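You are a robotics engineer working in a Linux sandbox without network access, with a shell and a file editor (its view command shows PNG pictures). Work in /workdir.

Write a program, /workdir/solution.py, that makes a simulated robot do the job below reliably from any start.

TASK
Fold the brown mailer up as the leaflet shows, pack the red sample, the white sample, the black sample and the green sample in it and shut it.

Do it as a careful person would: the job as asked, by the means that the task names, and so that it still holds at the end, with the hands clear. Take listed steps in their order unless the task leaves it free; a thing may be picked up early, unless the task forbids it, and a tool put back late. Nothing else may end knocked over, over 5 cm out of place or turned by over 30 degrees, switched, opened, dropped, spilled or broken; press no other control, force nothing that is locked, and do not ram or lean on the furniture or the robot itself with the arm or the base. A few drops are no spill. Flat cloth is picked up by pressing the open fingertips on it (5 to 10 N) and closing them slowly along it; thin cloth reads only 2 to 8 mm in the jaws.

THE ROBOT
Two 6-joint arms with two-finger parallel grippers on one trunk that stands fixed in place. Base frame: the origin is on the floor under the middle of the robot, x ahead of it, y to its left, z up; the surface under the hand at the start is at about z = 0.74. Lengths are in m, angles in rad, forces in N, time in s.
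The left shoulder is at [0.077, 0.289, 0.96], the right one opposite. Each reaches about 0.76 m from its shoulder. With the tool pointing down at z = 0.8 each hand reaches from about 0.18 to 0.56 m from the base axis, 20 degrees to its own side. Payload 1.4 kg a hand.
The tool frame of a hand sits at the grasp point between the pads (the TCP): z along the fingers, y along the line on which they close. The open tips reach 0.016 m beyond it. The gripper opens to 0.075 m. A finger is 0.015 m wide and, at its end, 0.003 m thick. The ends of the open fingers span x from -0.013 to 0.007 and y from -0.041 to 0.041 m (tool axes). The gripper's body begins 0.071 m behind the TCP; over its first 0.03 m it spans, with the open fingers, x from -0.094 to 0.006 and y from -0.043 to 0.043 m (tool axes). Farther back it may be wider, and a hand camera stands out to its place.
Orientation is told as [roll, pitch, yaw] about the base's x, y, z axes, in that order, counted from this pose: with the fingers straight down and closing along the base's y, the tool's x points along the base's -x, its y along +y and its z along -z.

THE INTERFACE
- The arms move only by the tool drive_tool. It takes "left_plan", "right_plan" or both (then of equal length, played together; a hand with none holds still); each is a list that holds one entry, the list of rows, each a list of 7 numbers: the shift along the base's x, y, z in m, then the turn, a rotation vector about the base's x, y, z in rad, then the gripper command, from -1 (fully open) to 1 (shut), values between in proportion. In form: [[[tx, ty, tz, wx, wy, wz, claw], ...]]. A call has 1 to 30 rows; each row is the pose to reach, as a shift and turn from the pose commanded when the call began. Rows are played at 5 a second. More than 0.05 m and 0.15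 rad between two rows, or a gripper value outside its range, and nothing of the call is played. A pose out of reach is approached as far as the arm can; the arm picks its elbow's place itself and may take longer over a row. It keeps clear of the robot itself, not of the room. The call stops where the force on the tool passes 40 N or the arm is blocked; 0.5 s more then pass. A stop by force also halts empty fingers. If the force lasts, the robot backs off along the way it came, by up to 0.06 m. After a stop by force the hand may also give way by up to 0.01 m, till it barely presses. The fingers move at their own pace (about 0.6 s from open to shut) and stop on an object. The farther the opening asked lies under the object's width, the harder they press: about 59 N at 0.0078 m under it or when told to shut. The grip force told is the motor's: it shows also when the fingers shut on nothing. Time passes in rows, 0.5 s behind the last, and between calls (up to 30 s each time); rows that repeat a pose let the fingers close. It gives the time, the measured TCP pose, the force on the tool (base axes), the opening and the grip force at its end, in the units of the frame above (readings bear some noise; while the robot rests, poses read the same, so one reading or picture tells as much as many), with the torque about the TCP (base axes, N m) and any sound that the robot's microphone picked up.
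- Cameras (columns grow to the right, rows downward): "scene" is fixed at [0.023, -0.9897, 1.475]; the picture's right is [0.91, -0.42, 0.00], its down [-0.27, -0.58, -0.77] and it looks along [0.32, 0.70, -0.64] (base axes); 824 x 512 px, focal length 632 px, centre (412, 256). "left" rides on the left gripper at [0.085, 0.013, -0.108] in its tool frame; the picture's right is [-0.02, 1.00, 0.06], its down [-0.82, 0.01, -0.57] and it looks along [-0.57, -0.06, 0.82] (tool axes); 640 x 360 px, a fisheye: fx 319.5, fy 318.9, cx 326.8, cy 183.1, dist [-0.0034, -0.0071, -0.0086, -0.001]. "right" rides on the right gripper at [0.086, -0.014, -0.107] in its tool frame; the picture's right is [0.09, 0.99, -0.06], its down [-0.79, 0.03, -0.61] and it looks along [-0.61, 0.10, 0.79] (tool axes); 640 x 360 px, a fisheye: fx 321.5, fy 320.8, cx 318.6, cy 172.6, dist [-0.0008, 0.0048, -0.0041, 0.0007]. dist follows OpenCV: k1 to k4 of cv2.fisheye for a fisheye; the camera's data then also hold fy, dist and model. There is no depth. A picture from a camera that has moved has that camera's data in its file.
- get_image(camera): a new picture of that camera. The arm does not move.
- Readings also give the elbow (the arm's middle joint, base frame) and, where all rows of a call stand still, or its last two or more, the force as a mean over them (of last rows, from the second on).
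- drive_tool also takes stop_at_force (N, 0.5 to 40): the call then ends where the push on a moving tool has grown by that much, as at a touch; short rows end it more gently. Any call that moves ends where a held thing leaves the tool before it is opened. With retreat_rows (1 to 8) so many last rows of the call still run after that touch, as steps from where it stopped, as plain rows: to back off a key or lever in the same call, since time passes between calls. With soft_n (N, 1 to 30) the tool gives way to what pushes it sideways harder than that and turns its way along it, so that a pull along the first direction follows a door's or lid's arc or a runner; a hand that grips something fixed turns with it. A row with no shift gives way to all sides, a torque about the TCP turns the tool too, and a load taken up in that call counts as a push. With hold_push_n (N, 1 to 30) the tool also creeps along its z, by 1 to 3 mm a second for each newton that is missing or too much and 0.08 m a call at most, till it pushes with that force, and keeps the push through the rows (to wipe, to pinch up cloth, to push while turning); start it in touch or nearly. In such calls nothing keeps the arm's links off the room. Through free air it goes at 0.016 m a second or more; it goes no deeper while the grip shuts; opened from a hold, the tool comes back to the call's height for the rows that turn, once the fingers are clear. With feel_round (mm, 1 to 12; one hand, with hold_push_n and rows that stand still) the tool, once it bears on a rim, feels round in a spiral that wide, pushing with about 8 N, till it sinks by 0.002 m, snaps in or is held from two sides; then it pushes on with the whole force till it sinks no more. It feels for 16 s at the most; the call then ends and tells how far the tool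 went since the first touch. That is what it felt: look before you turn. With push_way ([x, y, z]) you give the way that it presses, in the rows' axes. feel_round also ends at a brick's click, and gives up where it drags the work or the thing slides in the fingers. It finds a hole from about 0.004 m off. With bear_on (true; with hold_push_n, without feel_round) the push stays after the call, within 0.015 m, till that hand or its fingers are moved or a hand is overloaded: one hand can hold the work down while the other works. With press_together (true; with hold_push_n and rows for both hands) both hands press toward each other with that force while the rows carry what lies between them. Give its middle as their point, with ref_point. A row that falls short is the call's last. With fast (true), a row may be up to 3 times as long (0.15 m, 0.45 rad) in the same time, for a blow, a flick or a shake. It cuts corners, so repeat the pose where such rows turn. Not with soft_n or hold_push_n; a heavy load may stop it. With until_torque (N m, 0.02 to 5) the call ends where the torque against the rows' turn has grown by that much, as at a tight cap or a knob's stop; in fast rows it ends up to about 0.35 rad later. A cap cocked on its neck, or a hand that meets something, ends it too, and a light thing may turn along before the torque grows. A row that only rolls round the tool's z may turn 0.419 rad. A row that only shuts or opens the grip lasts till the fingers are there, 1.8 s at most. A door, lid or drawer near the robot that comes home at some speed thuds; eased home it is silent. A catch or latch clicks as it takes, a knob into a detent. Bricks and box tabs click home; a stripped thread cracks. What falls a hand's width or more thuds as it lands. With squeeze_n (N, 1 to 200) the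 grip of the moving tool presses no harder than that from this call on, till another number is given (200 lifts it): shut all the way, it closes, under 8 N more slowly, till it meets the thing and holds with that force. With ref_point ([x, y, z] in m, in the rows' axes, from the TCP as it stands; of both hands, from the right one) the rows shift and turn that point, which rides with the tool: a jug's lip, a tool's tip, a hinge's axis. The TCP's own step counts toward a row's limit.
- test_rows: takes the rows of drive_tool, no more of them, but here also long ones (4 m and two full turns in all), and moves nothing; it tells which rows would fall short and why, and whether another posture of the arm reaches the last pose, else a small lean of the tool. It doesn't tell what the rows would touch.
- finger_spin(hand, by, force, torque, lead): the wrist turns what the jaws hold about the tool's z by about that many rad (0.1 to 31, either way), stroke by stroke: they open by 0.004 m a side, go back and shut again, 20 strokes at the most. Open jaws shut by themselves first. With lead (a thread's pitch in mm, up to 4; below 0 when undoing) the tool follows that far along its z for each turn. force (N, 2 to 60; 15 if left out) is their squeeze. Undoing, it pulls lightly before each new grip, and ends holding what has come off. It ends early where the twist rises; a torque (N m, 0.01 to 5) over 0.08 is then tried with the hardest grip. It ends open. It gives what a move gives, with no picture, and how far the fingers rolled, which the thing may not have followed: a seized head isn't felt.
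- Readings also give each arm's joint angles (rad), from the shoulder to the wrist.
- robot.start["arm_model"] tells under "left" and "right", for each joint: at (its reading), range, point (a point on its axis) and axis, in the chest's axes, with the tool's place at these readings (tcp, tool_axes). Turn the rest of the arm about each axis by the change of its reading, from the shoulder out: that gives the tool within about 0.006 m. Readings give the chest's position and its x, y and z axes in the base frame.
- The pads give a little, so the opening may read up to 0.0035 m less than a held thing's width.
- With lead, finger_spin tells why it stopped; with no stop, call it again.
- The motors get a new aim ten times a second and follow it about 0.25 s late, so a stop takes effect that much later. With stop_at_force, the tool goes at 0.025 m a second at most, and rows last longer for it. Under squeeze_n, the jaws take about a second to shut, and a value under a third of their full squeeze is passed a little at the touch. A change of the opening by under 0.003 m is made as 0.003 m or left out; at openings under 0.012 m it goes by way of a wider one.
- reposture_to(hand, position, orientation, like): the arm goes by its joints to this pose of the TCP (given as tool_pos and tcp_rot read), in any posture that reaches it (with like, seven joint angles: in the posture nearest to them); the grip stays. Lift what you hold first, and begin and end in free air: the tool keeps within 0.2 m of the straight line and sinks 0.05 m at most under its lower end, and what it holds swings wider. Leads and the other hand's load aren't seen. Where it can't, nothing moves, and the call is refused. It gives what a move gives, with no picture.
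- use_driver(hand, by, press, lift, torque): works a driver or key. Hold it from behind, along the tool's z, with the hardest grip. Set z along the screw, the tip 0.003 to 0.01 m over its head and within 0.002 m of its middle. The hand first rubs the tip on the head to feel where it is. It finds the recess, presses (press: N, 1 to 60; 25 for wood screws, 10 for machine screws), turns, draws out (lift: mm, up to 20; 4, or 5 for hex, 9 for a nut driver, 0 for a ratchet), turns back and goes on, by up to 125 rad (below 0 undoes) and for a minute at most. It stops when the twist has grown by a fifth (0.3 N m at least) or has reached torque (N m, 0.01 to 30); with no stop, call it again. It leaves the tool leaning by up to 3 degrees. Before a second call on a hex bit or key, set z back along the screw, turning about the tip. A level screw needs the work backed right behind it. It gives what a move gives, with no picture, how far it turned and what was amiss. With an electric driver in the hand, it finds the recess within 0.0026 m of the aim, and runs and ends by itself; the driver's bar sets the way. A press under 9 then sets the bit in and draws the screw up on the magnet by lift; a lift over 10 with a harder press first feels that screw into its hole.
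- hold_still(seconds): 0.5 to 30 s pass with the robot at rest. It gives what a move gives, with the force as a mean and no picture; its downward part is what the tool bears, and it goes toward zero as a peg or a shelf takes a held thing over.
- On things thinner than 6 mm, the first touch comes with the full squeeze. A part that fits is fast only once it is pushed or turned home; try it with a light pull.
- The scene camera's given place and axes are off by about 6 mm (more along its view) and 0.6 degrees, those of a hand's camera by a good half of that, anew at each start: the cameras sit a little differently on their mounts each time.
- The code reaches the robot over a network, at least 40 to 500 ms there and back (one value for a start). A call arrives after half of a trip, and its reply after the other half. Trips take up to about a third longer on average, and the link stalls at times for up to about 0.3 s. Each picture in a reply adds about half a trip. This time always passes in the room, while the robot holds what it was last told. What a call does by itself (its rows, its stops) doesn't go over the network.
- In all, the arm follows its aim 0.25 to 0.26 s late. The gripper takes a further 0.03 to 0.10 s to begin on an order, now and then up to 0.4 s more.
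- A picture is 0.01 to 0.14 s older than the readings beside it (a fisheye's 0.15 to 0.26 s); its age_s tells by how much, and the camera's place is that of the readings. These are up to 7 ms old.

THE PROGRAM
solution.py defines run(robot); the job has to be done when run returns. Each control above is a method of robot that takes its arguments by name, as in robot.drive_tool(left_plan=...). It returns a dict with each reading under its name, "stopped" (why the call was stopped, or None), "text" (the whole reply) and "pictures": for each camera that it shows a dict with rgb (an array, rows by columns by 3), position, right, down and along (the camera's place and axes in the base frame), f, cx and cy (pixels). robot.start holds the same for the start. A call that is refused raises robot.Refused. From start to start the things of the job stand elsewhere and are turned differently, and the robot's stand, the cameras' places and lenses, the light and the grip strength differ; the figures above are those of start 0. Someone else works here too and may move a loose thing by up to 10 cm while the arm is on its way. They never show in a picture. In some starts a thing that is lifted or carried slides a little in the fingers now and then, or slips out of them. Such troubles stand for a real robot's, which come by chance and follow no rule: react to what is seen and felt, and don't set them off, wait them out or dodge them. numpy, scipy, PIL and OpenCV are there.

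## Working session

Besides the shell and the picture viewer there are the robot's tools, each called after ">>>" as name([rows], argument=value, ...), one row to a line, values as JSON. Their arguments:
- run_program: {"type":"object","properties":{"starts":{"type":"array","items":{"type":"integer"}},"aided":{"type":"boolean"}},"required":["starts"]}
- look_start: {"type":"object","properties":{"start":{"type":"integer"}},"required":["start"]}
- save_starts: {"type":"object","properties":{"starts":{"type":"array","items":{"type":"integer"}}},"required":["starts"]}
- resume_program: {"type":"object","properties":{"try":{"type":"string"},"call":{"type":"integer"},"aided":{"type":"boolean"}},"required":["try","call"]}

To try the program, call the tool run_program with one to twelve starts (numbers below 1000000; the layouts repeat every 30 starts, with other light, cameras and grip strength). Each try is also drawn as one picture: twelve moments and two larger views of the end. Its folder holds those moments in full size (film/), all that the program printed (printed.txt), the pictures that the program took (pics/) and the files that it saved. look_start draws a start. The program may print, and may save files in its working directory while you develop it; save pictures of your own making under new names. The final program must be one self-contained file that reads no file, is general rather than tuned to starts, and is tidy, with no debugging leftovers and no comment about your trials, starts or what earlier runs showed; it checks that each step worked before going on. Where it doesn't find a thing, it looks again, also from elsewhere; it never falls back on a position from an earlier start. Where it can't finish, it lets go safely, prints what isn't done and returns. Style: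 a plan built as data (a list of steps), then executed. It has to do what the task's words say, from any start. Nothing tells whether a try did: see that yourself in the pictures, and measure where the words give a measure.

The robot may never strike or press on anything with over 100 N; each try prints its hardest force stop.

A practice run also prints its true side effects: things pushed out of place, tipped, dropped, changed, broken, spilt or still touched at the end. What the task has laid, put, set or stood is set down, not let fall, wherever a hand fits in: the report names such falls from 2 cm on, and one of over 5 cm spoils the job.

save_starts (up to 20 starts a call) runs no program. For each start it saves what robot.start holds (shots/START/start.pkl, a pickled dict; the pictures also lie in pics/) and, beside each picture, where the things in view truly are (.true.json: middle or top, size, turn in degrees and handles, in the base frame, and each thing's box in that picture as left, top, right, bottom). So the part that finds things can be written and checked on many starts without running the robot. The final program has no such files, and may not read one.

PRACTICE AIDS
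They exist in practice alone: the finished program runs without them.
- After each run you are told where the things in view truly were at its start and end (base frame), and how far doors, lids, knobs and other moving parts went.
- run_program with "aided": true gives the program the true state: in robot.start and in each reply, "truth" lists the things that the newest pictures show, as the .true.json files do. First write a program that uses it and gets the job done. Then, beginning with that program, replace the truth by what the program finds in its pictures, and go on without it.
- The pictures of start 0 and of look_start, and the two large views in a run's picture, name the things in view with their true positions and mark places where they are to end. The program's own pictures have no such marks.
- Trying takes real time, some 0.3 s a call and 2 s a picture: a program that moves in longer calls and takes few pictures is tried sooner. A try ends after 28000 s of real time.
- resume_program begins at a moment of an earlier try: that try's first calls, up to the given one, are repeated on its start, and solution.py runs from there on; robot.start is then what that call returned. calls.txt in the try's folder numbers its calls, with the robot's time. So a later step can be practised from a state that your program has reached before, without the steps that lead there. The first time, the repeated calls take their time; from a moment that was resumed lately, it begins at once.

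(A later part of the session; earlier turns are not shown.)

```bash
def is_packed(job, colour):
    job.visit(LOOKOUT)
    views = job.look()
    job.locate(views, BODY)
    spots = np.array([in_room(job.eyes.spot, *spot) for spot in grid(range(-42, 43, 12), range(-72, 73, 12), range(0, 180, 30))])
    spot, match = find_packed(views[:2], colour, job.eyes.table + CARD, spots)
    if match > 0.3:
        job.packed[colour] = spot
        job.samples.pop(colour, None)
    return colour in job.packed


E
python - <<'E'
p='/workdir/src/35_table.py'; s=open(p).read()
s=s.replace("class Table:",'''def find_packed(views, colour, floor, spots):
    """As find_sample, for a sample on the brown floor of the box: only its paint tells it."""
    top = grid(np.linspace(-28, 28, 8), (-18, -12, -6, 6, 12, 18), [floor + SAMPLE[2]])
    likes = [paint(view, colour) for view in views]

    def score(some):
        points = lay_out(some, top)
        return (sum(view.read(like, points) for view, like in zip(views, likes))
                / (0.1 + sum(view.read(view.clear, points) for view in views))).mean(1)

    return climb(score, spots, (5, 5, 12), 4)


class Table:''')
open(p,'w').write(s)
E
cat > src/57_slide.py <<'E'
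# ---------------------------------------------------------------- sliding the blank to where both hands reach it

BEST_SPOT = np.array([392, 0, 0])
RIM = np.vstack([edge[0][::3] for edge in EDGES.values()])
WRISTS = grid((-20, 30, 80), (-410, -340, -270, 270, 340, 410), [0])
FINGERS = np.vstack([grid(range(-135, 330, 15), range(-180, 181, 15), [0]), grid(range(-45, 20, 15), range(-315, 316, 15), [0]),
                     grid(range(-30, 50, 15), range(-255, 256, 15), [0])])
HUB = 70


def glide(start, end, shares):
    """Spots of the blank on its way between two spots, as it turns about its hub."""
    start, end = (in_room(spot, HUB, 0, 0) for spot in (start, end))
    return np.array([in_room(start + (end - start) * share, -HUB, 0, 0) for share in shares])


def spots_along(route):
    return np.vstack([glide(a, b, np.linspace(0, 1, 2 + int(norm((b - a) * (1, 1, 4)) / 15))) for a, b in zip(route, route[1:])])


def plan_route(job):
    """Choose where to fold the mailer, and the way to slide it there."""
    table, start = job.table, job.eyes.spot

    def pinch(spots, points, wanted):
        return np.maximum(wanted - table.room(lay_out(spots, points)), 0).max(1)

    spots = BEST_SPOT + grid(np.arange(-24, 33, 4), np.arange(-72, 73, 6), np.arange(-9, 10, 3))
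    overhang = np.maximum(8 - table.inset(lay_out(spots, grid([-100], (-168, 168), [0]))).min(1), 0)
    costs = ((((spots - BEST_SPOT) / (5, 12, 2)) ** 2).sum(1) + abs(spots[:, 1] - start[1]) / 8 + overhang
             + 2 * pinch(spots, RIM, 25) + 10 * (table.room(lay_out(spots, RIM)) < 5).sum(1) + 1.5 * pinch(spots, WRISTS, 50))
    end = spots[costs.argmin()]
    routes = [[start, end]]
    for x, y in grid(np.arange(360, 500, 20), np.arange(-80, 161, 20)):
        routes.append([start, *(in_room((x, y, yaw), -HUB, 0, 0) for yaw in (start[2], end[2])), end])

    def cost(route):
        way = spots_along(route)
        return len(way) + pinch(way, RIM, 35).sum() + np.maximum(140 - lay_out(way, RIM)[..., 0].min(1), 0).sum()

    job.route = min(routes, key=cost)


def make_room(job):
    """Move aside each sample that the blank or the folding hands would meet."""
    plan_route(job)
    swept = cKDTree(np.vstack([*lay_out(spots_along(job.route), np.vstack([RIM, card_points({}, 20)]))])[:, :2])
    worked = cKDTree(lay_out(job.route[-1], FINGERS)[0, :, :2])

    def leeway(points):
        return np.minimum(swept.query(points[:, :2])[0] - 25, worked.query(points[:, :2])[0] - 20)

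    for colour in sorted(job.samples, key=lambda name: -abs(job.samples[name][1])):
        spot = job.samples[colour]
        if leeway(sample_points(spot)[0]).min() < 0:
            side = 1 if spot[1] > job.route[-1][1] else -1
            places = grid(np.arange(250, 580, 15), side * np.arange(150, 520, 15))
            others = cKDTree([place[:2] for name, place in job.samples.items() if name != colour])
            room = np.min([leeway(places) - 35, job.table.inset(places) - 42, job.table.room(places) - 60,
                           others.query(places)[0] - 85], 0)
            costs = norm(places - spot[:2], axis=1) / 2 + norm(places - (400, side * 300), axis=1) - 3 * np.minimum(room, 25)
            best = places[room > 0][costs[room > 0].argsort()[:60:3]]
            move_sample(job, colour, [np.r_[place, spot[2] + yaw] for place in best for yaw in (0, 40, -40, 80, -80)])


def drag(job, start, end):
    """Press both fingertips on the card and take it from one spot to the other."""
    flat = card_points(job.folds, 12)
    flat = flat[flat[:, 2] < 1]
    tree = cKDTree(flat)
    flat = flat[tree.query_ball_point(flat, 46, return_length=True) >= 43]
    tracks = lay_out(glide(start, end, np.linspace(0, 1, 7)), flat + (0, 0, job.eyes.table + CARD))
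    downs, pulls, ups = {}, {}, {}
    for hand, side in SIDE.items():
        costs = norm((tracks[..., :2] - (380, side * 115)) * (1, 1.5), axis=-1) + 5 * np.maximum(50 - job.table.inset(tracks), 0)
        track = tracks[:, costs.max(0).argmin()]
        lean = tilt(side * 22, 8)
        downs[hand] = [aim(track[0] + (0, 0, z), lean, force=(0, 0, -push)) for z, push in ((60, 0), (8, 0), (2, 0), (0, 8))]
        pulls[hand] = [aim(b, lean, force=3.5 * (b - a) / (norm(b - a) + 0.5) - (0, 0, 8)) for a, b in zip(track, track[1:])]
        ups[hand] = [aim(track[-1] + (0, 0, z), lean) for z in (0, 10, 70)]
    job.hands.move(downs)
    job.hands.move(pulls, 60, 0.2)
    job.hands.move(ups)


def slide_blank(job):
    while len(job.route) > 1:
        goal = job.route[1]
        for _ in range(12):
            start = job.eyes.spot
            off = in_room(goal, HUB, 0, 0) - in_room(start, HUB, 0, 0)
            if norm(off * (1, 1, 4)) < (8 if len(job.route) == 2 else 25):
                break
            end = glide(start, goal, [min(1, 130 / norm(off * (1, 1, 3.5)))])[0]
            drag(job, start, end)
            job.eyes.state[Eyes.SPOT] = end
            job.visit(SURVEY[1], np.eye(4))
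            job.locate(job.look())
        else:
            raise Trouble("the blank does not follow the fingers")
        del job.route[0]


def calibrate(job):
    """Learn the arms' errors anew, in attitudes like those of the folding."""
    views = []
    for goal in CLOSE_UPS + [LOOKOUT]:
        job.visit(goal)
        views += job.look(SIDE)
    need(job.eyes.fit(views, job.folds, learn=True) > 0.6, "the blank is not where it was")


E
cat > src/60_fold.py <<'E'
# ---------------------------------------------------------------- folding the box

BODY = ["floor", "front", "back"] + [f"{hand} {part}" for hand in SIDE for part in ("outer", "top")]
EAR_AT = {"front": -90, "back": 82}


def pin(place, attitude, force):
    return [aim((*place, z), attitude, force=(0, 0, -push)) for z, push in ((80, 0), (8, 0), (2, 0), (2, force))]


def pin_blank(job, hand):
    """Hold the blank down with this hand, unless it does so already, and see where it lies."""
    if job.hands.aims[hand].wrench[2] > -20:
        job.visit(LOOKOUT, hands=[OTHER[hand]])
        job.go(hand, pin((0, 30), tilt(25), 24))
        job.locate(job.look([OTHER[hand], "scene"]), lying_flat(job))


def lying_flat(job):
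    return [name for name, pose in panel_poses(job.folds).items() if np.allclose(pose, np.eye(4))]


def round_crease(x, y, z, angle, radius, inward, push=0, down=0, rise=0, gap=0, point=(2, -3, 16)):
    """A fingertip on a circle about a crease that runs along x, pushing toward the crease."""
    return aim((x, y + radius * cos(angle), z + radius * sin(angle) + rise), tilt(inward, 12 * (x > 50)), gap, point,
               (0, -push * cos(angle), -down - push * sin(angle)))


def pry(at, length, inward, follow, top, rise):
    """Push on a flat panel's cut edge, and lift it by friction while the finger tips along with it."""
    path = [at(0, length + 7, inward, rise=60), at(0, length + 7, inward, rise=25), at(0, length + 7, inward, rise=6)]
    path += [at(0, length + 6, inward, down=2)] * 2 + [at(0, length, inward, 6, 2.5)] * 2
    path += [at(0, length, inward, 6, 1), at(2, length, inward, 6)]
    path += [at(angle, length, inward - follow * angle, 6, rise=rise * min(1, angle / 30)) for angle in np.linspace(7, top, 5)]
    return path + [at(top, length + 13, inward - follow * top, rise=rise)]


def fold_ear(job, hand, end):
    """Pry an ear off the table, slide under it and fold it right over, so that it springs back to upright."""
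    pin_blank(job, OTHER[hand])
    x = EAR_AT[end]
    edge = partial(round_crease, x, 100, -CARD / 2)

    def under(angle, radius=44, down=0):
        return round_crease(x, 100, 0, angle, radius, np.interp(angle, (30, 110), (45, 0)), down=down)

    job.go(hand, pry(edge, 60, 5, 0.5, 50, 0) + [edge(25, 76, 20), edge(8, 74, 45, point=(2, 3, 16))])
    job.go(hand, [under(3, 66), under(3, 50), under(15, 47), *map(under, (35, 60, 85, 110, 135, 158, 174)),
                  *[under(174, down=6)] * 3, *map(under, (160, 135, 110)), under(100, 80)])
    job.folds[f"{hand} {end} ear"] = 88


def ear_stands(job, hand, end):
    job.visit(LOOKOUT, hands=[hand])
    return job.gauge(job.look([hand, "scene"]), f"{hand} {end} ear", 0, 104, 8) > 60


def curl_side(job, hand):
    """Bend the end of a side up a little, so that a finger can get under it later."""
    pin_blank(job, OTHER[hand])
    edge = partial(round_crease, -30, 168, -CARD / 2, gap=WIDEST, point=(2, WIDEST / 2, 16))
    job.go(hand, pry(edge, 66, 3, 0.6, 56, 8) + [edge(40, 96, 0, rise=40)])
    job.folds[f"{hand} top"] = 8


def side_curls(job, hand):
    job.visit(LOOKOUT, hands=[hand])
    return job.gauge(job.look([hand, "scene"]), f"{hand} top", 0, 30, 2) > 8


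def on_ear(end, wall, lean, gap=0, rise=0, ear=88, down=0, torque=0):
    """The fingers on an upright ear of the front or back wall, by which they turn that wall."""
    way, reach, height = (1, 42, 39) if end == "back" else (-1, 28, 42)
    bend = turn(y=-way * wall) @ turn(x=ear - 90)
    return aim(carry(shift(64 * way, 100) @ bend, (reach * way, 0, height)), bend @ tilt(0, lean), gap, (0, 0, 4 + rise),
               (0, 0, -down), (0, -way * torque, 0))


# The wall's angle at the grip, the hand's lean against the wall, the angle to bend to, seconds there, the angle it keeps.
STROKES = {"front": [(0, 10, 40, 2, 18), (18, 38, 68, 2, 35), (35, 60, 89, 8, 51)],
           "back": [(0, 4, 52, 2, 21), (21, -18, 74, 2, 33)]}


def lift_wall(job, end, start, lean, top, seconds):
    at = partial(on_ear, end, lean=lean)
    ear = 76 if end == "back" else 72
    job.go("right", [on_ear(end, start, lean + 7 * (end == "back"), 30, 45), at(start, gap=30)] + [at(start)] * 3)
    need(0.7 < job.hands.gap("right") < 6, f"the {end} ear is not in the fingers")
    job.go("right", [at(start + (top - start) * share, ear=88 + (ear - 88) * min(1, 1.5 * share), down=3, torque=220)
                     for share in np.linspace(0.1, 1, 5)], wait=seconds)


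def crease_walls(job):
    """Bend the front and back walls up by their right ears, a stroke at a time, till they keep a slant."""
    job.visit(LOOKOUT, hands=["left"])
    job.go("left", pin((-12, 8), tilt(22, 24), 15), [aim((-90, 120, 110), gap=30)])
    for end, strokes in STROKES.items():
        for start, lean, top, seconds, kept in strokes:
            if job.folds[end] < kept - 8:
                lift_wall(job, end, start, lean, top, seconds)
                at = partial(on_ear, end, kept, lean)
                job.go("right", [on_ear(end, (top + kept) / 2, lean, ear=82), at(), at(30), at(30),
                                 on_ear(end, kept, lean + 3, 30, 30)])
                job.folds[end] = kept


def on_ears(wall, rise=0, push=0, down=0, both=False):
    """The slanting edge of one open finger on the front ear; once that is upright, the other is on the back ear."""
    place = carry(shift(-64, 100) @ turn(y=wall), (-58.2 - rise, 0, 30))
    return aim(place, tilt(42, 0, 90), 58, (-16, 33, -3.3), (push, 0, -down), contact=(-16, 0 if both else 33, -3.3))


def stand_walls(job):
    """Stand both walls up, and leave the left hand holding them by their ears."""
    crease_walls(job)
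    lift_wall(job, "back", 33, -30, 87, 0)
    back = partial(on_ear, "back", 87, -30)
    job.go("right", [back(ear=76, down=12, torque=220)])
    job.go("left", [aim((-12, 8, 2), tilt(22, 24)), aim((-12, 8, 100), tilt(22, 24)),
                    aim((-40, 100, 120), tilt(30, 0, 45), 58), on_ears(65, 28), on_ears(48, 8)])
    job.go("left", [on_ears(48), on_ears(50, 0, 2, 5), on_ears(60, 0, 1.5, 8), on_ears(75, 0, 1, 8), on_ears(88, 0, 0, 8),
                    on_ears(90, 0, 0, 18, both=True)])
    job.go("right", [back(ear=80), back(ear=95), back(ear=92), back(30, ear=92), back(30, ear=92), back(30, 50, ear=92),
                     aim((-8, 200, 100), tilt(20, 30))])
    job.folds.update(front=90, back=90)


def roll_side(job, hand):
    """Raise a side, roll it over the ears, pinch it flat and press its tabs home."""
    def pushing(y, z, inward, lean, gap=0, force=(0, 0, 0)):
        return aim((-8, y, z), tilt(inward) @ tilt(0, lean), gap, (2, -gap / 2 - 2, 15), force)

    def raising(angle, radius, *rest):
        return pushing(103 + radius * cos(angle) + 2 * sin(angle), radius * sin(angle) - 2 * cos(angle), *rest)

    def rolling(angle, radius, gap, push=2):
        return pushing(98 + radius * cos(angle) + 2 * sin(angle), 65 + radius * sin(angle) - 2 * cos(angle), 0, 27, gap,
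                       (0, -push * sin(angle), push * cos(angle)))

    def astride(gap, z, y=99.7, down=0):
        return aim((-8, y, z), tilt(0, 27), gap, force=(0, 0, -down))

    def on_top(rise, down=0):
        return aim((-10, 98, 66 + rise), tilt(38, 0, 90), 58, (-16, 0, -3.3), (0, 0, -down))

    path = [pushing(y, z, 45, 10) for y, z in ((255, 60), (250, 15), (250, 9), (250, 5), (250, 2.5), (250, 1), (236, 1), (222, 1))]
    path += [raising(*row) for row in ((10, 108, 45, 10), (25, 100, 45, 15), (45, 98, 40, 25), (65, 98, 25, 27, 20),
                                       (80, 102, 15, 27, 45), (92, 106, 8, 27, 70))]
    job.go(hand, path + [rolling(115, 42, 75), rolling(140, 42, 75), rolling(160, 42, 75), rolling(180, 44, 72)])
    job.go(hand, [rolling(200, 46, 65), rolling(220, 48, 52), rolling(235, 52, 42, 0),
                  astride(36, 12, 88, 3), astride(34, 8, 90, 3)], wait=0.4)
    job.go(hand, [astride(0, 9)], wait=1)
    job.go(hand, [astride(0, 9)] * 4 + [astride(0, 9, down=18), astride(0, 4, down=25)], wait=0.8, squeeze_n=10)
    job.go(hand, [astride(0, 4, down=2), astride(30, 4, 97), astride(30, 4, 97), astride(30, 85, 97),
                  on_top(25), on_top(5), on_top(0), on_top(0, 24)], wait=0.8, squeeze_n=200)
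    job.folds.update({f"{hand} {part}": 90 for part in ("outer", "top", "inner", "front ear", "back ear")})


def build_box(job):
    stand_walls(job)
    roll_side(job, "right")
    job.go("left", [on_ears(90), on_ears(90, 30), aim((-20, 200, 120), tilt(30, 10, 45))])
    roll_side(job, "left")
    job.hands.move({hand: [Aim(shift(z=rise) @ goal.pose, goal.gap, np.zeros(6)) for rise in (0, 15, 60)]
                    for hand, goal in job.hands.aims.items()})


def box_stands(job):
    job.visit(LOOKOUT)
    views = job.look()
    job.locate(views, BODY)
    return all(job.gauge(views, name, 10, 90, 8) > 80 for name in ("front", "back", "left outer", "right outer"))


E
cat > src/70_lid.py <<'E'
# ---------------------------------------------------------------- shutting the lid

LID_HINGE, LID = shift(64, 0, 63.2), 124.3


def at_lid(before, y, up, inward, gap, forward=0, front_finger=False, force=(0, 0, 0), torque=0):
    """The hand coming from the side at the upright lid, its jaws closing across the lid."""
    return aim(carry(LID_HINGE, (-before, y, up)), tilt(inward, forward, 90), gap,
               (2, front_finger * (gap / 2 + 1.5), 15), force, (0, torque, 0))


def on_lid(gap=0, y=72, down=0, torque=0):
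    return at_lid(0, y, 55, 65, gap, force=(0, 0, -down), torque=torque)


def on_flap(angle, gap=0, reach=28, y=52, down=0, torque=0):
    return at_lid(reach * sin(angle), y, LID + reach * cos(angle), 55, gap, angle, force=(0, 0, -down),
                  torque=down * reach * sin(angle) - torque)


def behind_wing(angle, radius, gap, off=3, push=0):
    return at_lid(radius * sin(angle) - off * cos(angle), 92 + radius * cos(angle) + off * sin(angle), 68, 65, gap,
                  front_finger=True, force=(-push * cos(angle), -push * sin(angle), 0))


def fold_wing(job, hand):
    """Push a wing round and pinch it against the lid for a moment, so that it springs back to square."""
    at = behind_wing
    job.go(hand, [at(0, 85, 75, 18), at(0, 44, 75, 18)])
    job.go(hand, [at(0, 44, 75)] + [at(angle, 44, 75, push=2.5) for angle in (10, 30, 50)], speed=60)
    job.go(hand, [at(70, 44, 70, push=3), at(90, 44, 60, push=3), at(105, 42, 50, push=3), at(120, 42, 40, push=1.5),
                  at(135, 42, 33), at(150, 40, 23)], speed=60)
    job.go(hand, [at(180, 35, 0, 1.5)], wait=0.6)
    pinched = job.hands.gap(hand)
    job.go(hand, [at(150, 40, 26), at(120, 42, 46), at(95, 42, 60), at(60, 60, 75)])
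    need(3.5 < pinched < 14, f"the {hand} wing was not folded over")
    job.folds[f"{hand} wing"] = 92


def crease_lid(job):
    job.go("left", [at_lid(0, 190, 100, 58, 60), on_lid(60, 160), on_lid(60)],
           [at_lid(0, 200, 110, 58, 75), behind_wing(0, 95, 75, 18)], wait=0.2)
    job.go("left", [on_lid()], wait=0.6)
    job.go("left", [on_lid(down=6)])
    fold_wing(job, "right")
    job.go("right", [at_lid(10, 170, 120, 60, 60), on_flap(0, 60, 35, 130), on_flap(0, 60), on_flap(0, 60), on_flap(0)], wait=0.6)
    job.go("right", [on_flap(angle, torque=200) for angle in (15, 35, 55, 75, 84)], [on_lid(down=6, torque=200)], wait=3)
    job.go("right", [on_flap(65, torque=100), on_flap(44)], [on_lid(down=6)])
    job.folds["flap"] = 44
    job.go("right", [on_flap(44, down=6)], [on_lid(), on_lid(40), on_lid(40), on_lid(40, 170)])
    fold_wing(job, "left")
    job.go("right", [on_flap(44), on_flap(44, 50), on_flap(44, 50), on_flap(44, 50, 40, 130), at_lid(60, 190, 130, 55, 60)],
           [at_lid(60, 190, 100, 58, 75)])


def lid_creased(job):
    job.visit(LOOKOUT)
    views = job.look()
    job.locate(views, BODY)
    job.gauge(views, "lid", -20, 40, 2)
    job.gauge(views, "flap", 0, 90)
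    return all([job.gauge(views, f"{hand} wing", 0, 120, 6) > 60 for hand in SIDE])


def on_rim(rise, out=0, down=0):
    return aim((-28, 101 + out, 64.5 + rise), tilt(55, 0, 90), 50, (-2, 0, 16), (0, 0, -down))


def tucking(lid, flap, forward, bend=0, close=0, off=2, radius=37):
    """The front fingertip on the flap, with the force that gives the torques bend at the flap and close at the lid."""
    frame = LID_HINGE @ turn(y=-lid) @ shift(z=LID) @ turn(y=-flap)
    across = bend / radius
    along = (close - across * (radius + LID * cos(flap))) / (LID * sin(flap))
    return aim(carry(frame, (off, 0, radius)), tilt(26, forward, -90), 68, (4, -35, 16), frame[:3, :3] @ (-across, 0, along))


def pressing(lid, up, forward, push, off=2):
    """The rear fingertip on the outside of the lid."""
    frame = LID_HINGE @ turn(y=-lid)
    return aim(carry(frame, (off, 0, up)), tilt(26, forward, -90), WIDEST, (2, 38, 15.5), frame[:3, :3] @ (-push, 0, 0))


def shut_lid(job):
    job.go("left", [on_rim(60, 50), on_rim(25, 25), on_rim(8), on_rim(3), on_rim(0), on_rim(0, down=20)])
    job.visit(aim((-20, 110, 265), tilt(20, 15, -45), 68), hands=["right"])
    flap = job.folds["flap"]
    job.go("right", [tucking(0, flap, 8, off=30), tucking(0, flap, 8, off=12)])
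    job.go("right", [tucking(0, flap, 8), tucking(3, 70, 8, 100, 60), tucking(6, 95, 6, 180, 100), tucking(10, 110, 4, 200, 120)],
           speed=50, squeeze_n=10)
    job.go("right", [tucking(22, 111, 2, 200, 170), tucking(34, 112, 2, 200, 190), tucking(46, 112, 8, 200, 200),
                     tucking(58, 112, 18, 180, 200), tucking(70, 112, 28, 180, 220)], speed=50)
    job.go("right", [tucking(73, 106, 14, 100, 300)], speed=50)
    job.go("right", [pressing(78, 56, 4, 4), pressing(84, 58, -2, 5)], speed=50)
    job.go("right", [pressing(90, 58, -4, 6), pressing(90, 58, -4, 14)], [on_rim(0), on_rim(20, 30)], speed=50, wait=8)
    job.go("right", [pressing(90, 58, -4, 0), pressing(90, 58, 0, 0, 80), aim((-20, 110, 190), tilt(20, 8, -70), WIDEST)],
           [on_rim(60, 60)], squeeze_n=200)
    job.folds.update(lid=90, flap=90)


def lid_is_shut(job):
    job.visit(LOOKOUT)
    views = job.look()
    job.gauge(views, "lid", 0, 90, 5)
    job.locate(views, BODY)
    return job.gauge(views, "lid", 0, 92, 2) > 85


E
cat > src/80_plan.py <<'E'
# ---------------------------------------------------------------- the plan

Step = namedtuple("Step", "name act check arguments", defaults=[None, ()])
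TRIES = 3


def make_plan():
    plan = [Step("find the mailer and the samples", survey),
            Step("move samples out of the way", make_room),
            Step("slide the mailer between the hands", slide_blank),
            Step("look at the mailer closely", calibrate)]
    for hand in SIDE:
        plan += [Step(f"fold the {hand} {end} ear", fold_ear, ear_stands, (hand, end)) for end in EAR_AT]
        plan += [Step(f"curl the {hand} side", curl_side, side_curls, (hand,))]
    plan += [Step("build the box", build_box, box_stands)]
    plan += [Step(f"pack the {colour} sample", pack, is_packed, (colour,)) for colour in COLOURS]
    return plan + [Step("fold the wings and the flap", crease_lid, lid_creased),
                   Step("shut the lid", shut_lid, lid_is_shut)]


def carry_out(job, step):
    for _ in range(TRIES):
        try:
            step.act(job, *step.arguments)
            need(not step.check or step.check(job, *step.arguments), "it does not look done")
            return True
        except Trouble as trouble:
            print(f"{step.name}: {trouble}")
            job.let_go()
    return False


def run(robot):
    job, plan = Job(robot), make_plan()
    for index, step in enumerate(plan):
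        if not carry_out(job, step):
            print("Not done:", "; ".join(step.name for step in plan[index:]))
            return
    print("The mailer is folded, packed and shut.")
E
cat > tmp/t7.py <<'E'
exec(open('/workdir/dev/load.py').read())
ims=[]
class J: pass
for s in SURV:
    V,T,e=surveyed(s); S={c:np.r_[np.multiply(T[c+' sample']['centre'][:2],1000),T[c+' sample']['yaw']] for c in COLOURS}; t0=time.time()
    j=Job.__new__(Job); j.eyes=e; j.samples=S; j.folds=dict.fromkeys(PANELS,0); j.hands=Hands.__new__(Hands); j.hands.eyes=e
    j.table=t=Table(V,e.table,np.vstack([carry(e.mailer(),card_points({},8)),*sample_points(list(S.values()))]))
    im=np.dstack([np.clip(t.distances*3,0,160)+60*(t.distances>0)]*3); im[t.inset(grid(t.X,t.Y).reshape(len(t.X),-1,2))<0]*=(1,.6,.6); im=cv2.resize(im[::-1,::-1],None,fx=2,fy=2)
    px=lambda P:np.int32(np.c_[800-P[:,1],995-P[:,0]]/2.5)
    def dots(P,c):
        for u in px(P): cv2.circle(im,tuple(map(int,u)),1,c,-1)
    for c in S: dots(sample_points(S[c])[0],(255,0,0))
    o=''
    def move_sample(job,c,targets):
        global o
        try: g,tg=plan_carry(job,c,targets); job.samples[c]=tg; dots(sample_points(tg)[0],(0,150,0)); o+=' %s%d/%d'%(c[0],g.twist,g.lean)
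        except Trouble as x: o+=' %s(%d)'%(x,len(targets))
    make_room(j)
    for r,c in zip((j.route[0],j.route[-1]),((120,70,0),(0,0,255))): dots(lay_out(r,RIM)[0],c)
    print(s,j.route[-1],len(j.route),o,'%.0fs'%(time.time()-t0)); cv2.putText(im,str(s),(5,20),0,.6,(255,255,0),2); ims.append(im)
sheet(ims,3,600)
E
python tmp/t7.py
```

```text
1 [388.  54.   6.] 4  g180/0 w0/0 r180/30 1s
2 [368.  60.   9.] 4  b180/0 g27/42 r0/0 2s
4 [380.  54.   6.] 4  no way to take the green sample(100) no way to take the black sample(100) w0/30 1s
7 [392.  -6.   0.] 4  w0/0 r0/42 1s
9 [392.  36.   3.] 4  w0/15 g0/15 1s
12 [384.  72.   0.] 2  w180/0 no way to take the red sample(100) b90/-15 1s
15 [372.  24.  -3.] 4  b180/0 r180/30 1s
16 [372.  66.   6.] 4  g194/42 w90/30 2s
19 [392.  36.   0.] 4  b180/0 w180/30 1s
20 [380. -12.   3.] 4  r-14/42 1s
24 [372.  54.   0.] 4  b0/0 w0/30 1s
25 [376.  48.   0.] 4  r90/0 1s
```

View /workdir/tmp/a.png

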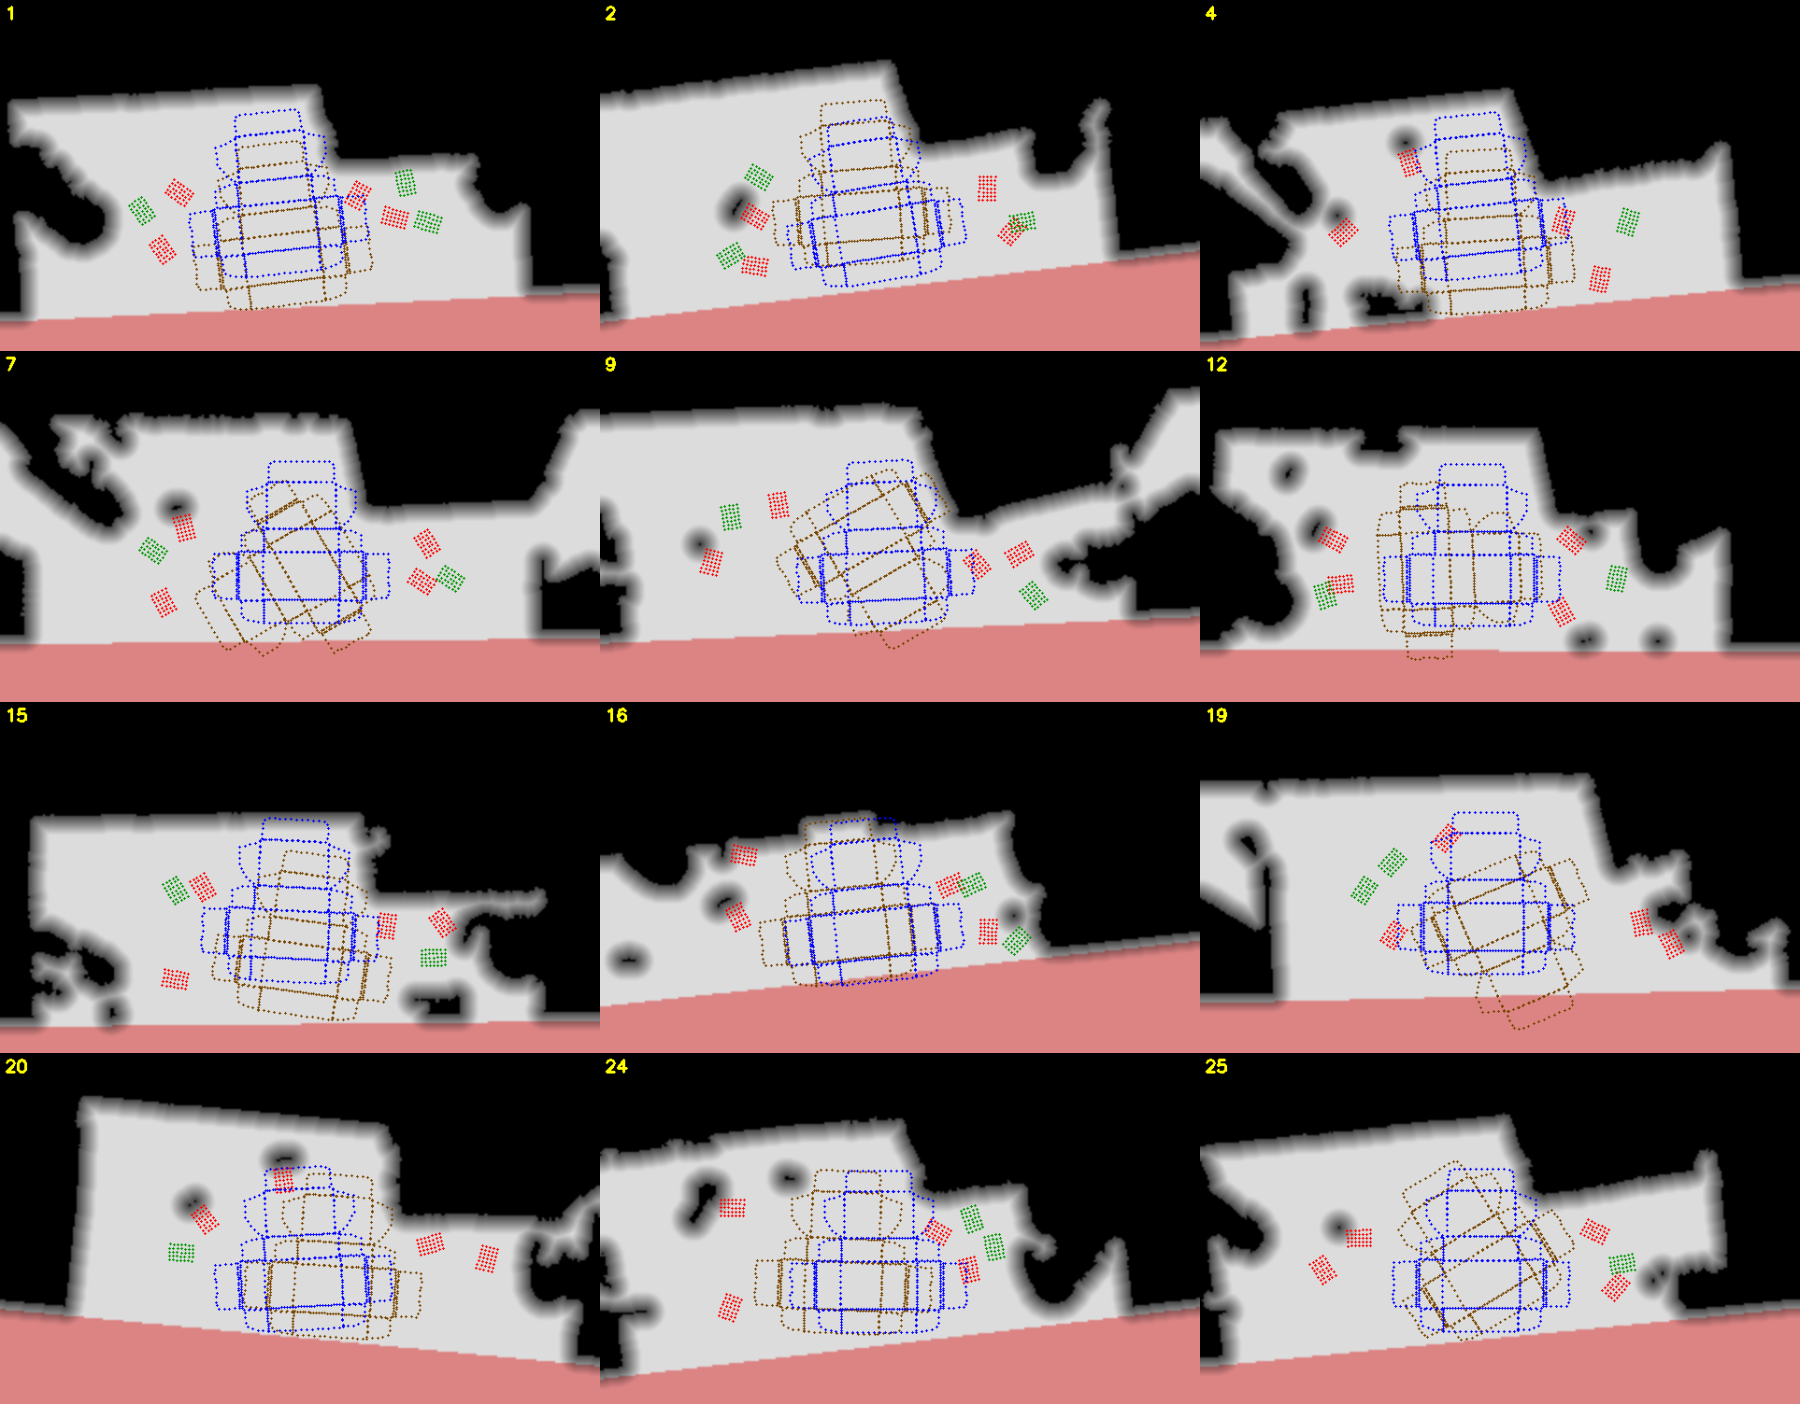

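```bash
cd /workdir && wc -l src/*.py && cat src/00_head.py src/10_arm.py src/20_mailer.py
```

```text
   99 src/00_head.py
   79 src/10_arm.py
   72 src/20_mailer.py
  271 src/30_eyes.py
  115 src/35_table.py
  134 src/40_hands.py
  118 src/50_job.py
  155 src/55_carry.py
  112 src/57_slide.py
  174 src/60_fold.py
  107 src/70_lid.py
   39 src/80_plan.py
 1475 total
"""Fold a flat mailer into a box, pack four samples in it and shut it.

The job is the list of steps that make_plan() returns, at the end of this file.
Lengths are in mm, angles in degrees, forces in N and torques in N mm; a pose is a 4 x 4 matrix.
The mailer's frame has its origin in the middle of the floor panel, x toward the lid and z up.
Moves on the mailer are written for the left hand and mirrored for the right one.
"""
import re
from collections import namedtuple
from functools import lru_cache, partial

import cv2
import numpy as np
from numpy.linalg import inv, norm, solve
from scipy import ndimage
from scipy.linalg import block_diag
from scipy.spatial import cKDTree

# ---------------------------------------------------------------- geometry


def cos(angle):
    return np.cos(np.radians(angle))


def sin(angle):
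    return np.sin(np.radians(angle))


def atan(y, x):
    return np.degrees(np.arctan2(y, x))


def wrap(angle, period=360):
    return (angle + period / 2) % period - period / 2


def ramp(values, zero, one):
    return np.clip((values - zero) / (one - zero), 0, 1)


def shift(x=0, y=0, z=0):
    pose = np.eye(4)
    pose[:3, 3] = x, y, z
    return pose


def turn(x=0, y=0, z=0):
    """The pose that turns by this rotation vector."""
    pose = np.eye(4)
    pose[:3, :3] = cv2.Rodrigues(np.radians([x, y, z]))[0]
    return pose


def turn_of(pose):
    return np.degrees(cv2.Rodrigues(pose[:3, :3].copy())[0].ravel())


def nudge(six):
    return shift(*six[:3]) @ turn(*six[3:])


def change(first, second):
    """The shift and the turn, in the outer axes, that lead from one pose to another."""
    return np.r_[second[:3, 3] - first[:3, 3], turn_of(second @ inv(first))]


def between(first, second, share):
    step = change(first, second) * share
    pose = turn(*step[3:]) @ first
    pose[:3, 3] = first[:3, 3] + step[:3]
    return pose


def carry(pose, points):
    return np.asarray(points) @ pose[:3, :3].T + pose[:3, 3]


def lay_out(spots, points):
    """The points of a thing for each of many spots (x, y, yaw) on the table."""
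    x, y, yaw = np.atleast_2d(spots).T[:, :, None]
    u, v, w = np.moveaxis(np.asarray(points, float), -1, 0)
    return np.stack([x + cos(yaw) * u - sin(yaw) * v, y + sin(yaw) * u + cos(yaw) * v, 0 * x + w], -1)


def grid(*axes):
    return np.stack(np.meshgrid(*axes, indexing="ij"), -1).reshape(-1, len(axes)).astype(float)


def climb(score, spots, step, rounds):
    """The spot with the highest score, sought ever more finely round the best of the given ones."""
    around = grid(*[(-1, 0, 1)] * 3) * step
    for finer in 0.6 ** np.arange(rounds + 1):
        scores = np.concatenate([score(part) for part in np.array_split(spots, 1 + len(spots) // 2000)])
        best = spots[np.argsort(-scores)[:max(3, int(24 * finer))]]
        spots = (best[:, None] + around * finer).reshape(-1, 3)
    return best[0], scores.max()


# ---------------------------------------------------------------- the arms

SIDE = {"left": 1, "right": -1}
OTHER = {"left": "right", "right": "left"}
DOWN = np.diag([-1.0, 1, -1, 1])
UPPER_ARM, FOREARM, ELBOW_BEND, WRIST = 264, 252.2, 13.76, 74
WRIST_TO_TOOL = shift(44, 0, 166.7)
JOINT_RANGE = np.array([(-143, 143), (-88, 118), (2, 175), (-88, 88), (-88, 88), (-118, 118)]).T
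JOINT_MIDDLE = np.array([0, 40, 86, 40, 0, 0])
JOINT_STIFFNESS = np.radians([80e3, 80e3, 80e3, 10e3, 10e3, 10e3])
JOINT_LAG = np.array([0.27, 0.27, 0.27, 0.3, 0.25, 0.3])
WIDEST = 75
TIP = (2, 0, 16)


def arm_base(hand):
    return shift(60, 300 * SIDE[hand], 960)


def links(hand, joints):
    """The poses of the six joints and of the tool."""
    poses = [arm_base(hand) @ turn(z=joints[0])]
    for link in (shift(x=20) @ turn(y=joints[1]),
                 shift(z=UPPER_ARM) @ turn(y=joints[2] - ELBOW_BEND),
                 shift(z=FOREARM) @ turn(y=joints[3] + ELBOW_BEND),
                 shift(z=WRIST) @ turn(x=joints[4]),
                 turn(z=joints[5]),
                 WRIST_TO_TOOL):
        poses.append(poses[-1] @ link)
    return poses


def joints_for(hand, pose):
    """The joint angles for a pose of the tool, and about how many degrees they have to spare."""
    wrist = inv(arm_base(hand)) @ pose @ inv(WRIST_TO_TOOL)
    swing = atan(wrist[1, 3], wrist[0, 3])
    wrist = turn(z=-swing) @ wrist
    pitch = atan(wrist[0, 2], wrist[2, 2]) % 360
    out, up = wrist[0, 3] - 20 - WRIST * sin(pitch), wrist[2, 3] - WRIST * cos(pitch)
    bend = (out ** 2 + up ** 2 - UPPER_ARM ** 2 - FOREARM ** 2) / (2 * UPPER_ARM * FOREARM)
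    bend = np.degrees(np.arccos(np.clip(bend, -1, 1)))
    shoulder = atan(out, up) - atan(FOREARM * sin(bend), UPPER_ARM + FOREARM * cos(bend))
    elbow = bend + ELBOW_BEND
    joints = np.array([swing, shoulder, elbow, pitch - shoulder - elbow,
                       atan(-wrist[1, 2], norm(wrist[1, :2])), atan(wrist[1, 0], wrist[1, 1])])
    stretch = (UPPER_ARM + FOREARM - np.hypot(out, up)) / 2
    return joints, min(*(joints - JOINT_RANGE[0]), *(JOINT_RANGE[1] - joints), stretch)


def joint_torques(hand, joints, wrench):
    *poses, tool = links(hand, joints)
    return np.array([pose[:3, axis] @ (np.cross(tool[:3, 3] - pose[:3, 3], wrench[:3]) + wrench[3:])
                     for pose, axis in zip(poses, (2, 1, 1, 1, 0, 2))])


@lru_cache(None)
def hand_balls(gap):
    """Balls (x, y, z, radius) that cover a hand, in its tool frame; the last two are the camera."""
    balls = []
    for z in range(12, -70, -9):
        half = 1.5 + 0.1 * (16 - z)
        back = np.interp(z, (-50, -47, -39, -22, 0, 16), (-93, -75, -55, -33, -13, -2))
        for x in np.linspace(3, back + 4, int(-back / 10) + 2):
            balls += [(x, side * (gap / 2 + half), z, np.hypot(half, 5)) for side in (1, -1)]
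    balls += [(x, y, -78, 13) for x in np.linspace(-86, -2, 6) for y in np.linspace(-40, 40, 5)]
    balls += [(-44, 0, z, 31) for z in (-110, -130, -150, -175)]
    return np.array(balls + [(10, 0, -123, 16), (40, 0, -123, 16), (87, -9, -117, 27), (87, 9, -117, 27)])


def arm_balls(hand, pose, gap):
    """Balls that cover a hand and its arm."""
    _, shoulder, elbow, wrist, knuckle = links(hand, joints_for(hand, pose)[0])[:5]
    balls = hand_balls(round(gap)).copy()
    balls[:, :3] = carry(pose, balls[:, :3])
    bones = ((shoulder, elbow, 9), (elbow, wrist, 9), (wrist, knuckle, 3), (knuckle, knuckle @ shift(x=-65), 3))
    arm = [(*point, 40) for a, b, count in bones for point in np.linspace(a[:3, 3], b[:3, 3], count)]
    return np.r_[arm, balls]


# ---------------------------------------------------------------- the mailer and the samples

CARD = 3
SAMPLE = np.array([62, 42, 18])
COLOURS = ("red", "white", "black", "green")
Panel = namedtuple("Panel", "parent hinge outward corners")


def cut_blank():
    """The panels of the flat blank. Each hangs on its parent by a crease through the point hinge."""
    def whole(half):
        return half + [(x, -y) for x, y in reversed(half)]

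    panels = {
        "floor": Panel(None, None, None, whole([(-64, 103.2), (64, 103.2)])),
        "front": Panel("floor", (-64, 0), (-1, 0), whole([(-126.4, 100), (-64, 100)])),
        "back": Panel("floor", (64, 0), (1, 0), whole([(64, 100), (127.2, 100)])),
        "lid": Panel("back", (127.2, 0), (1, 0), whole([(127.2, 92), (251.5, 92)])),
        "flap": Panel("lid", (251.5, 0), (1, 0), whole([(251.5, 88), (293, 87), (303, 83), (308, 72)])),
    }
    for hand, side in SIDE.items():
        for name, parent, corners in (
                ("front ear", "front", [(-124.5, 100), (-121.5, 133), (-110, 159.7), (-67, 159.7), (-66, 100)]),
                ("back ear", "back", [(66, 100), (67, 159.7), (110, 159.7), (121.5, 133), (124.5, 100)]),
                ("outer", "floor", [(-64.5, 103.2), (-64.5, 166.2), (64.5, 166.2), (64.5, 103.2)]),
                ("top", f"{hand} outer", [(-60.5, 166.2), (-60.5, 173.1), (60.5, 173.1), (60.5, 166.2)]),
                ("inner", f"{hand} top", [(-60.5, 173.1), (-58.5, 233.2), (-45, 233.2), (-45, 236.1), (-22, 236.1),
                                          (-22, 233.2), (22, 233.2), (22, 236.1), (45, 236.1), (45, 233.2),
                                          (58.5, 233.2), (60.5, 173.1)]),
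                ("wing", "lid", [(129, 92), (131, 103), (138.5, 114), (148, 124), (163, 135), (182, 145.7),
                                 (226.5, 145.7), (244, 92)])):
            panels[f"{hand} {name}"] = Panel(parent, (0, side * corners[0][1]), (0, side),
                                             [(x, side * y) for x, y in corners])
    return panels


def trace(corners):
    """Points all round a panel, the way its edge runs at each, and their distance from a corner."""
    rows = []
    for a, b in zip(np.array(corners), np.roll(corners, -1, 0)):
        length = norm(b - a)
        for along in np.linspace(0, length, int(length / 5) + 1, endpoint=False):
            rows.append([*(a + (b - a) * along / length), 0, *((b - a) / length), 0, min(along, length - along)])
    rows = np.array(rows)
    return rows[:, :3], rows[:, 3:6], rows[:, 6]


PANELS = cut_blank()
EDGES = {name: trace(panel.corners) for name, panel in PANELS.items()}


def panel_poses(folds):
    """Where the folds (panel: angle at its crease) take each panel from its place in the flat blank."""
    poses = {"floor": np.eye(4)}
    for name, (parent, hinge, outward, _) in PANELS.items():
        if parent:
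            angle = folds.get(name, 0)
            bend = turn(outward[1] * angle, -outward[0] * angle)
            poses[name] = poses[parent] @ shift(*hinge) @ bend @ shift(-hinge[0], -hinge[1])
    return poses


def card_points(folds, pitch):
    """Points spread evenly over the card."""
    flat = grid(np.arange(-120, 310, pitch), np.r_[-np.arange(pitch, 234, pitch), np.arange(0, 234, pitch)], [0])
    points = []
    for name, pose in panel_poses(folds).items():
        outline = np.float32(PANELS[name].corners)
        points.append(carry(pose, flat[[cv2.pointPolygonTest(outline, (x, y), False) > 0 for x, y, _ in flat]]))
    return np.vstack(points)
```

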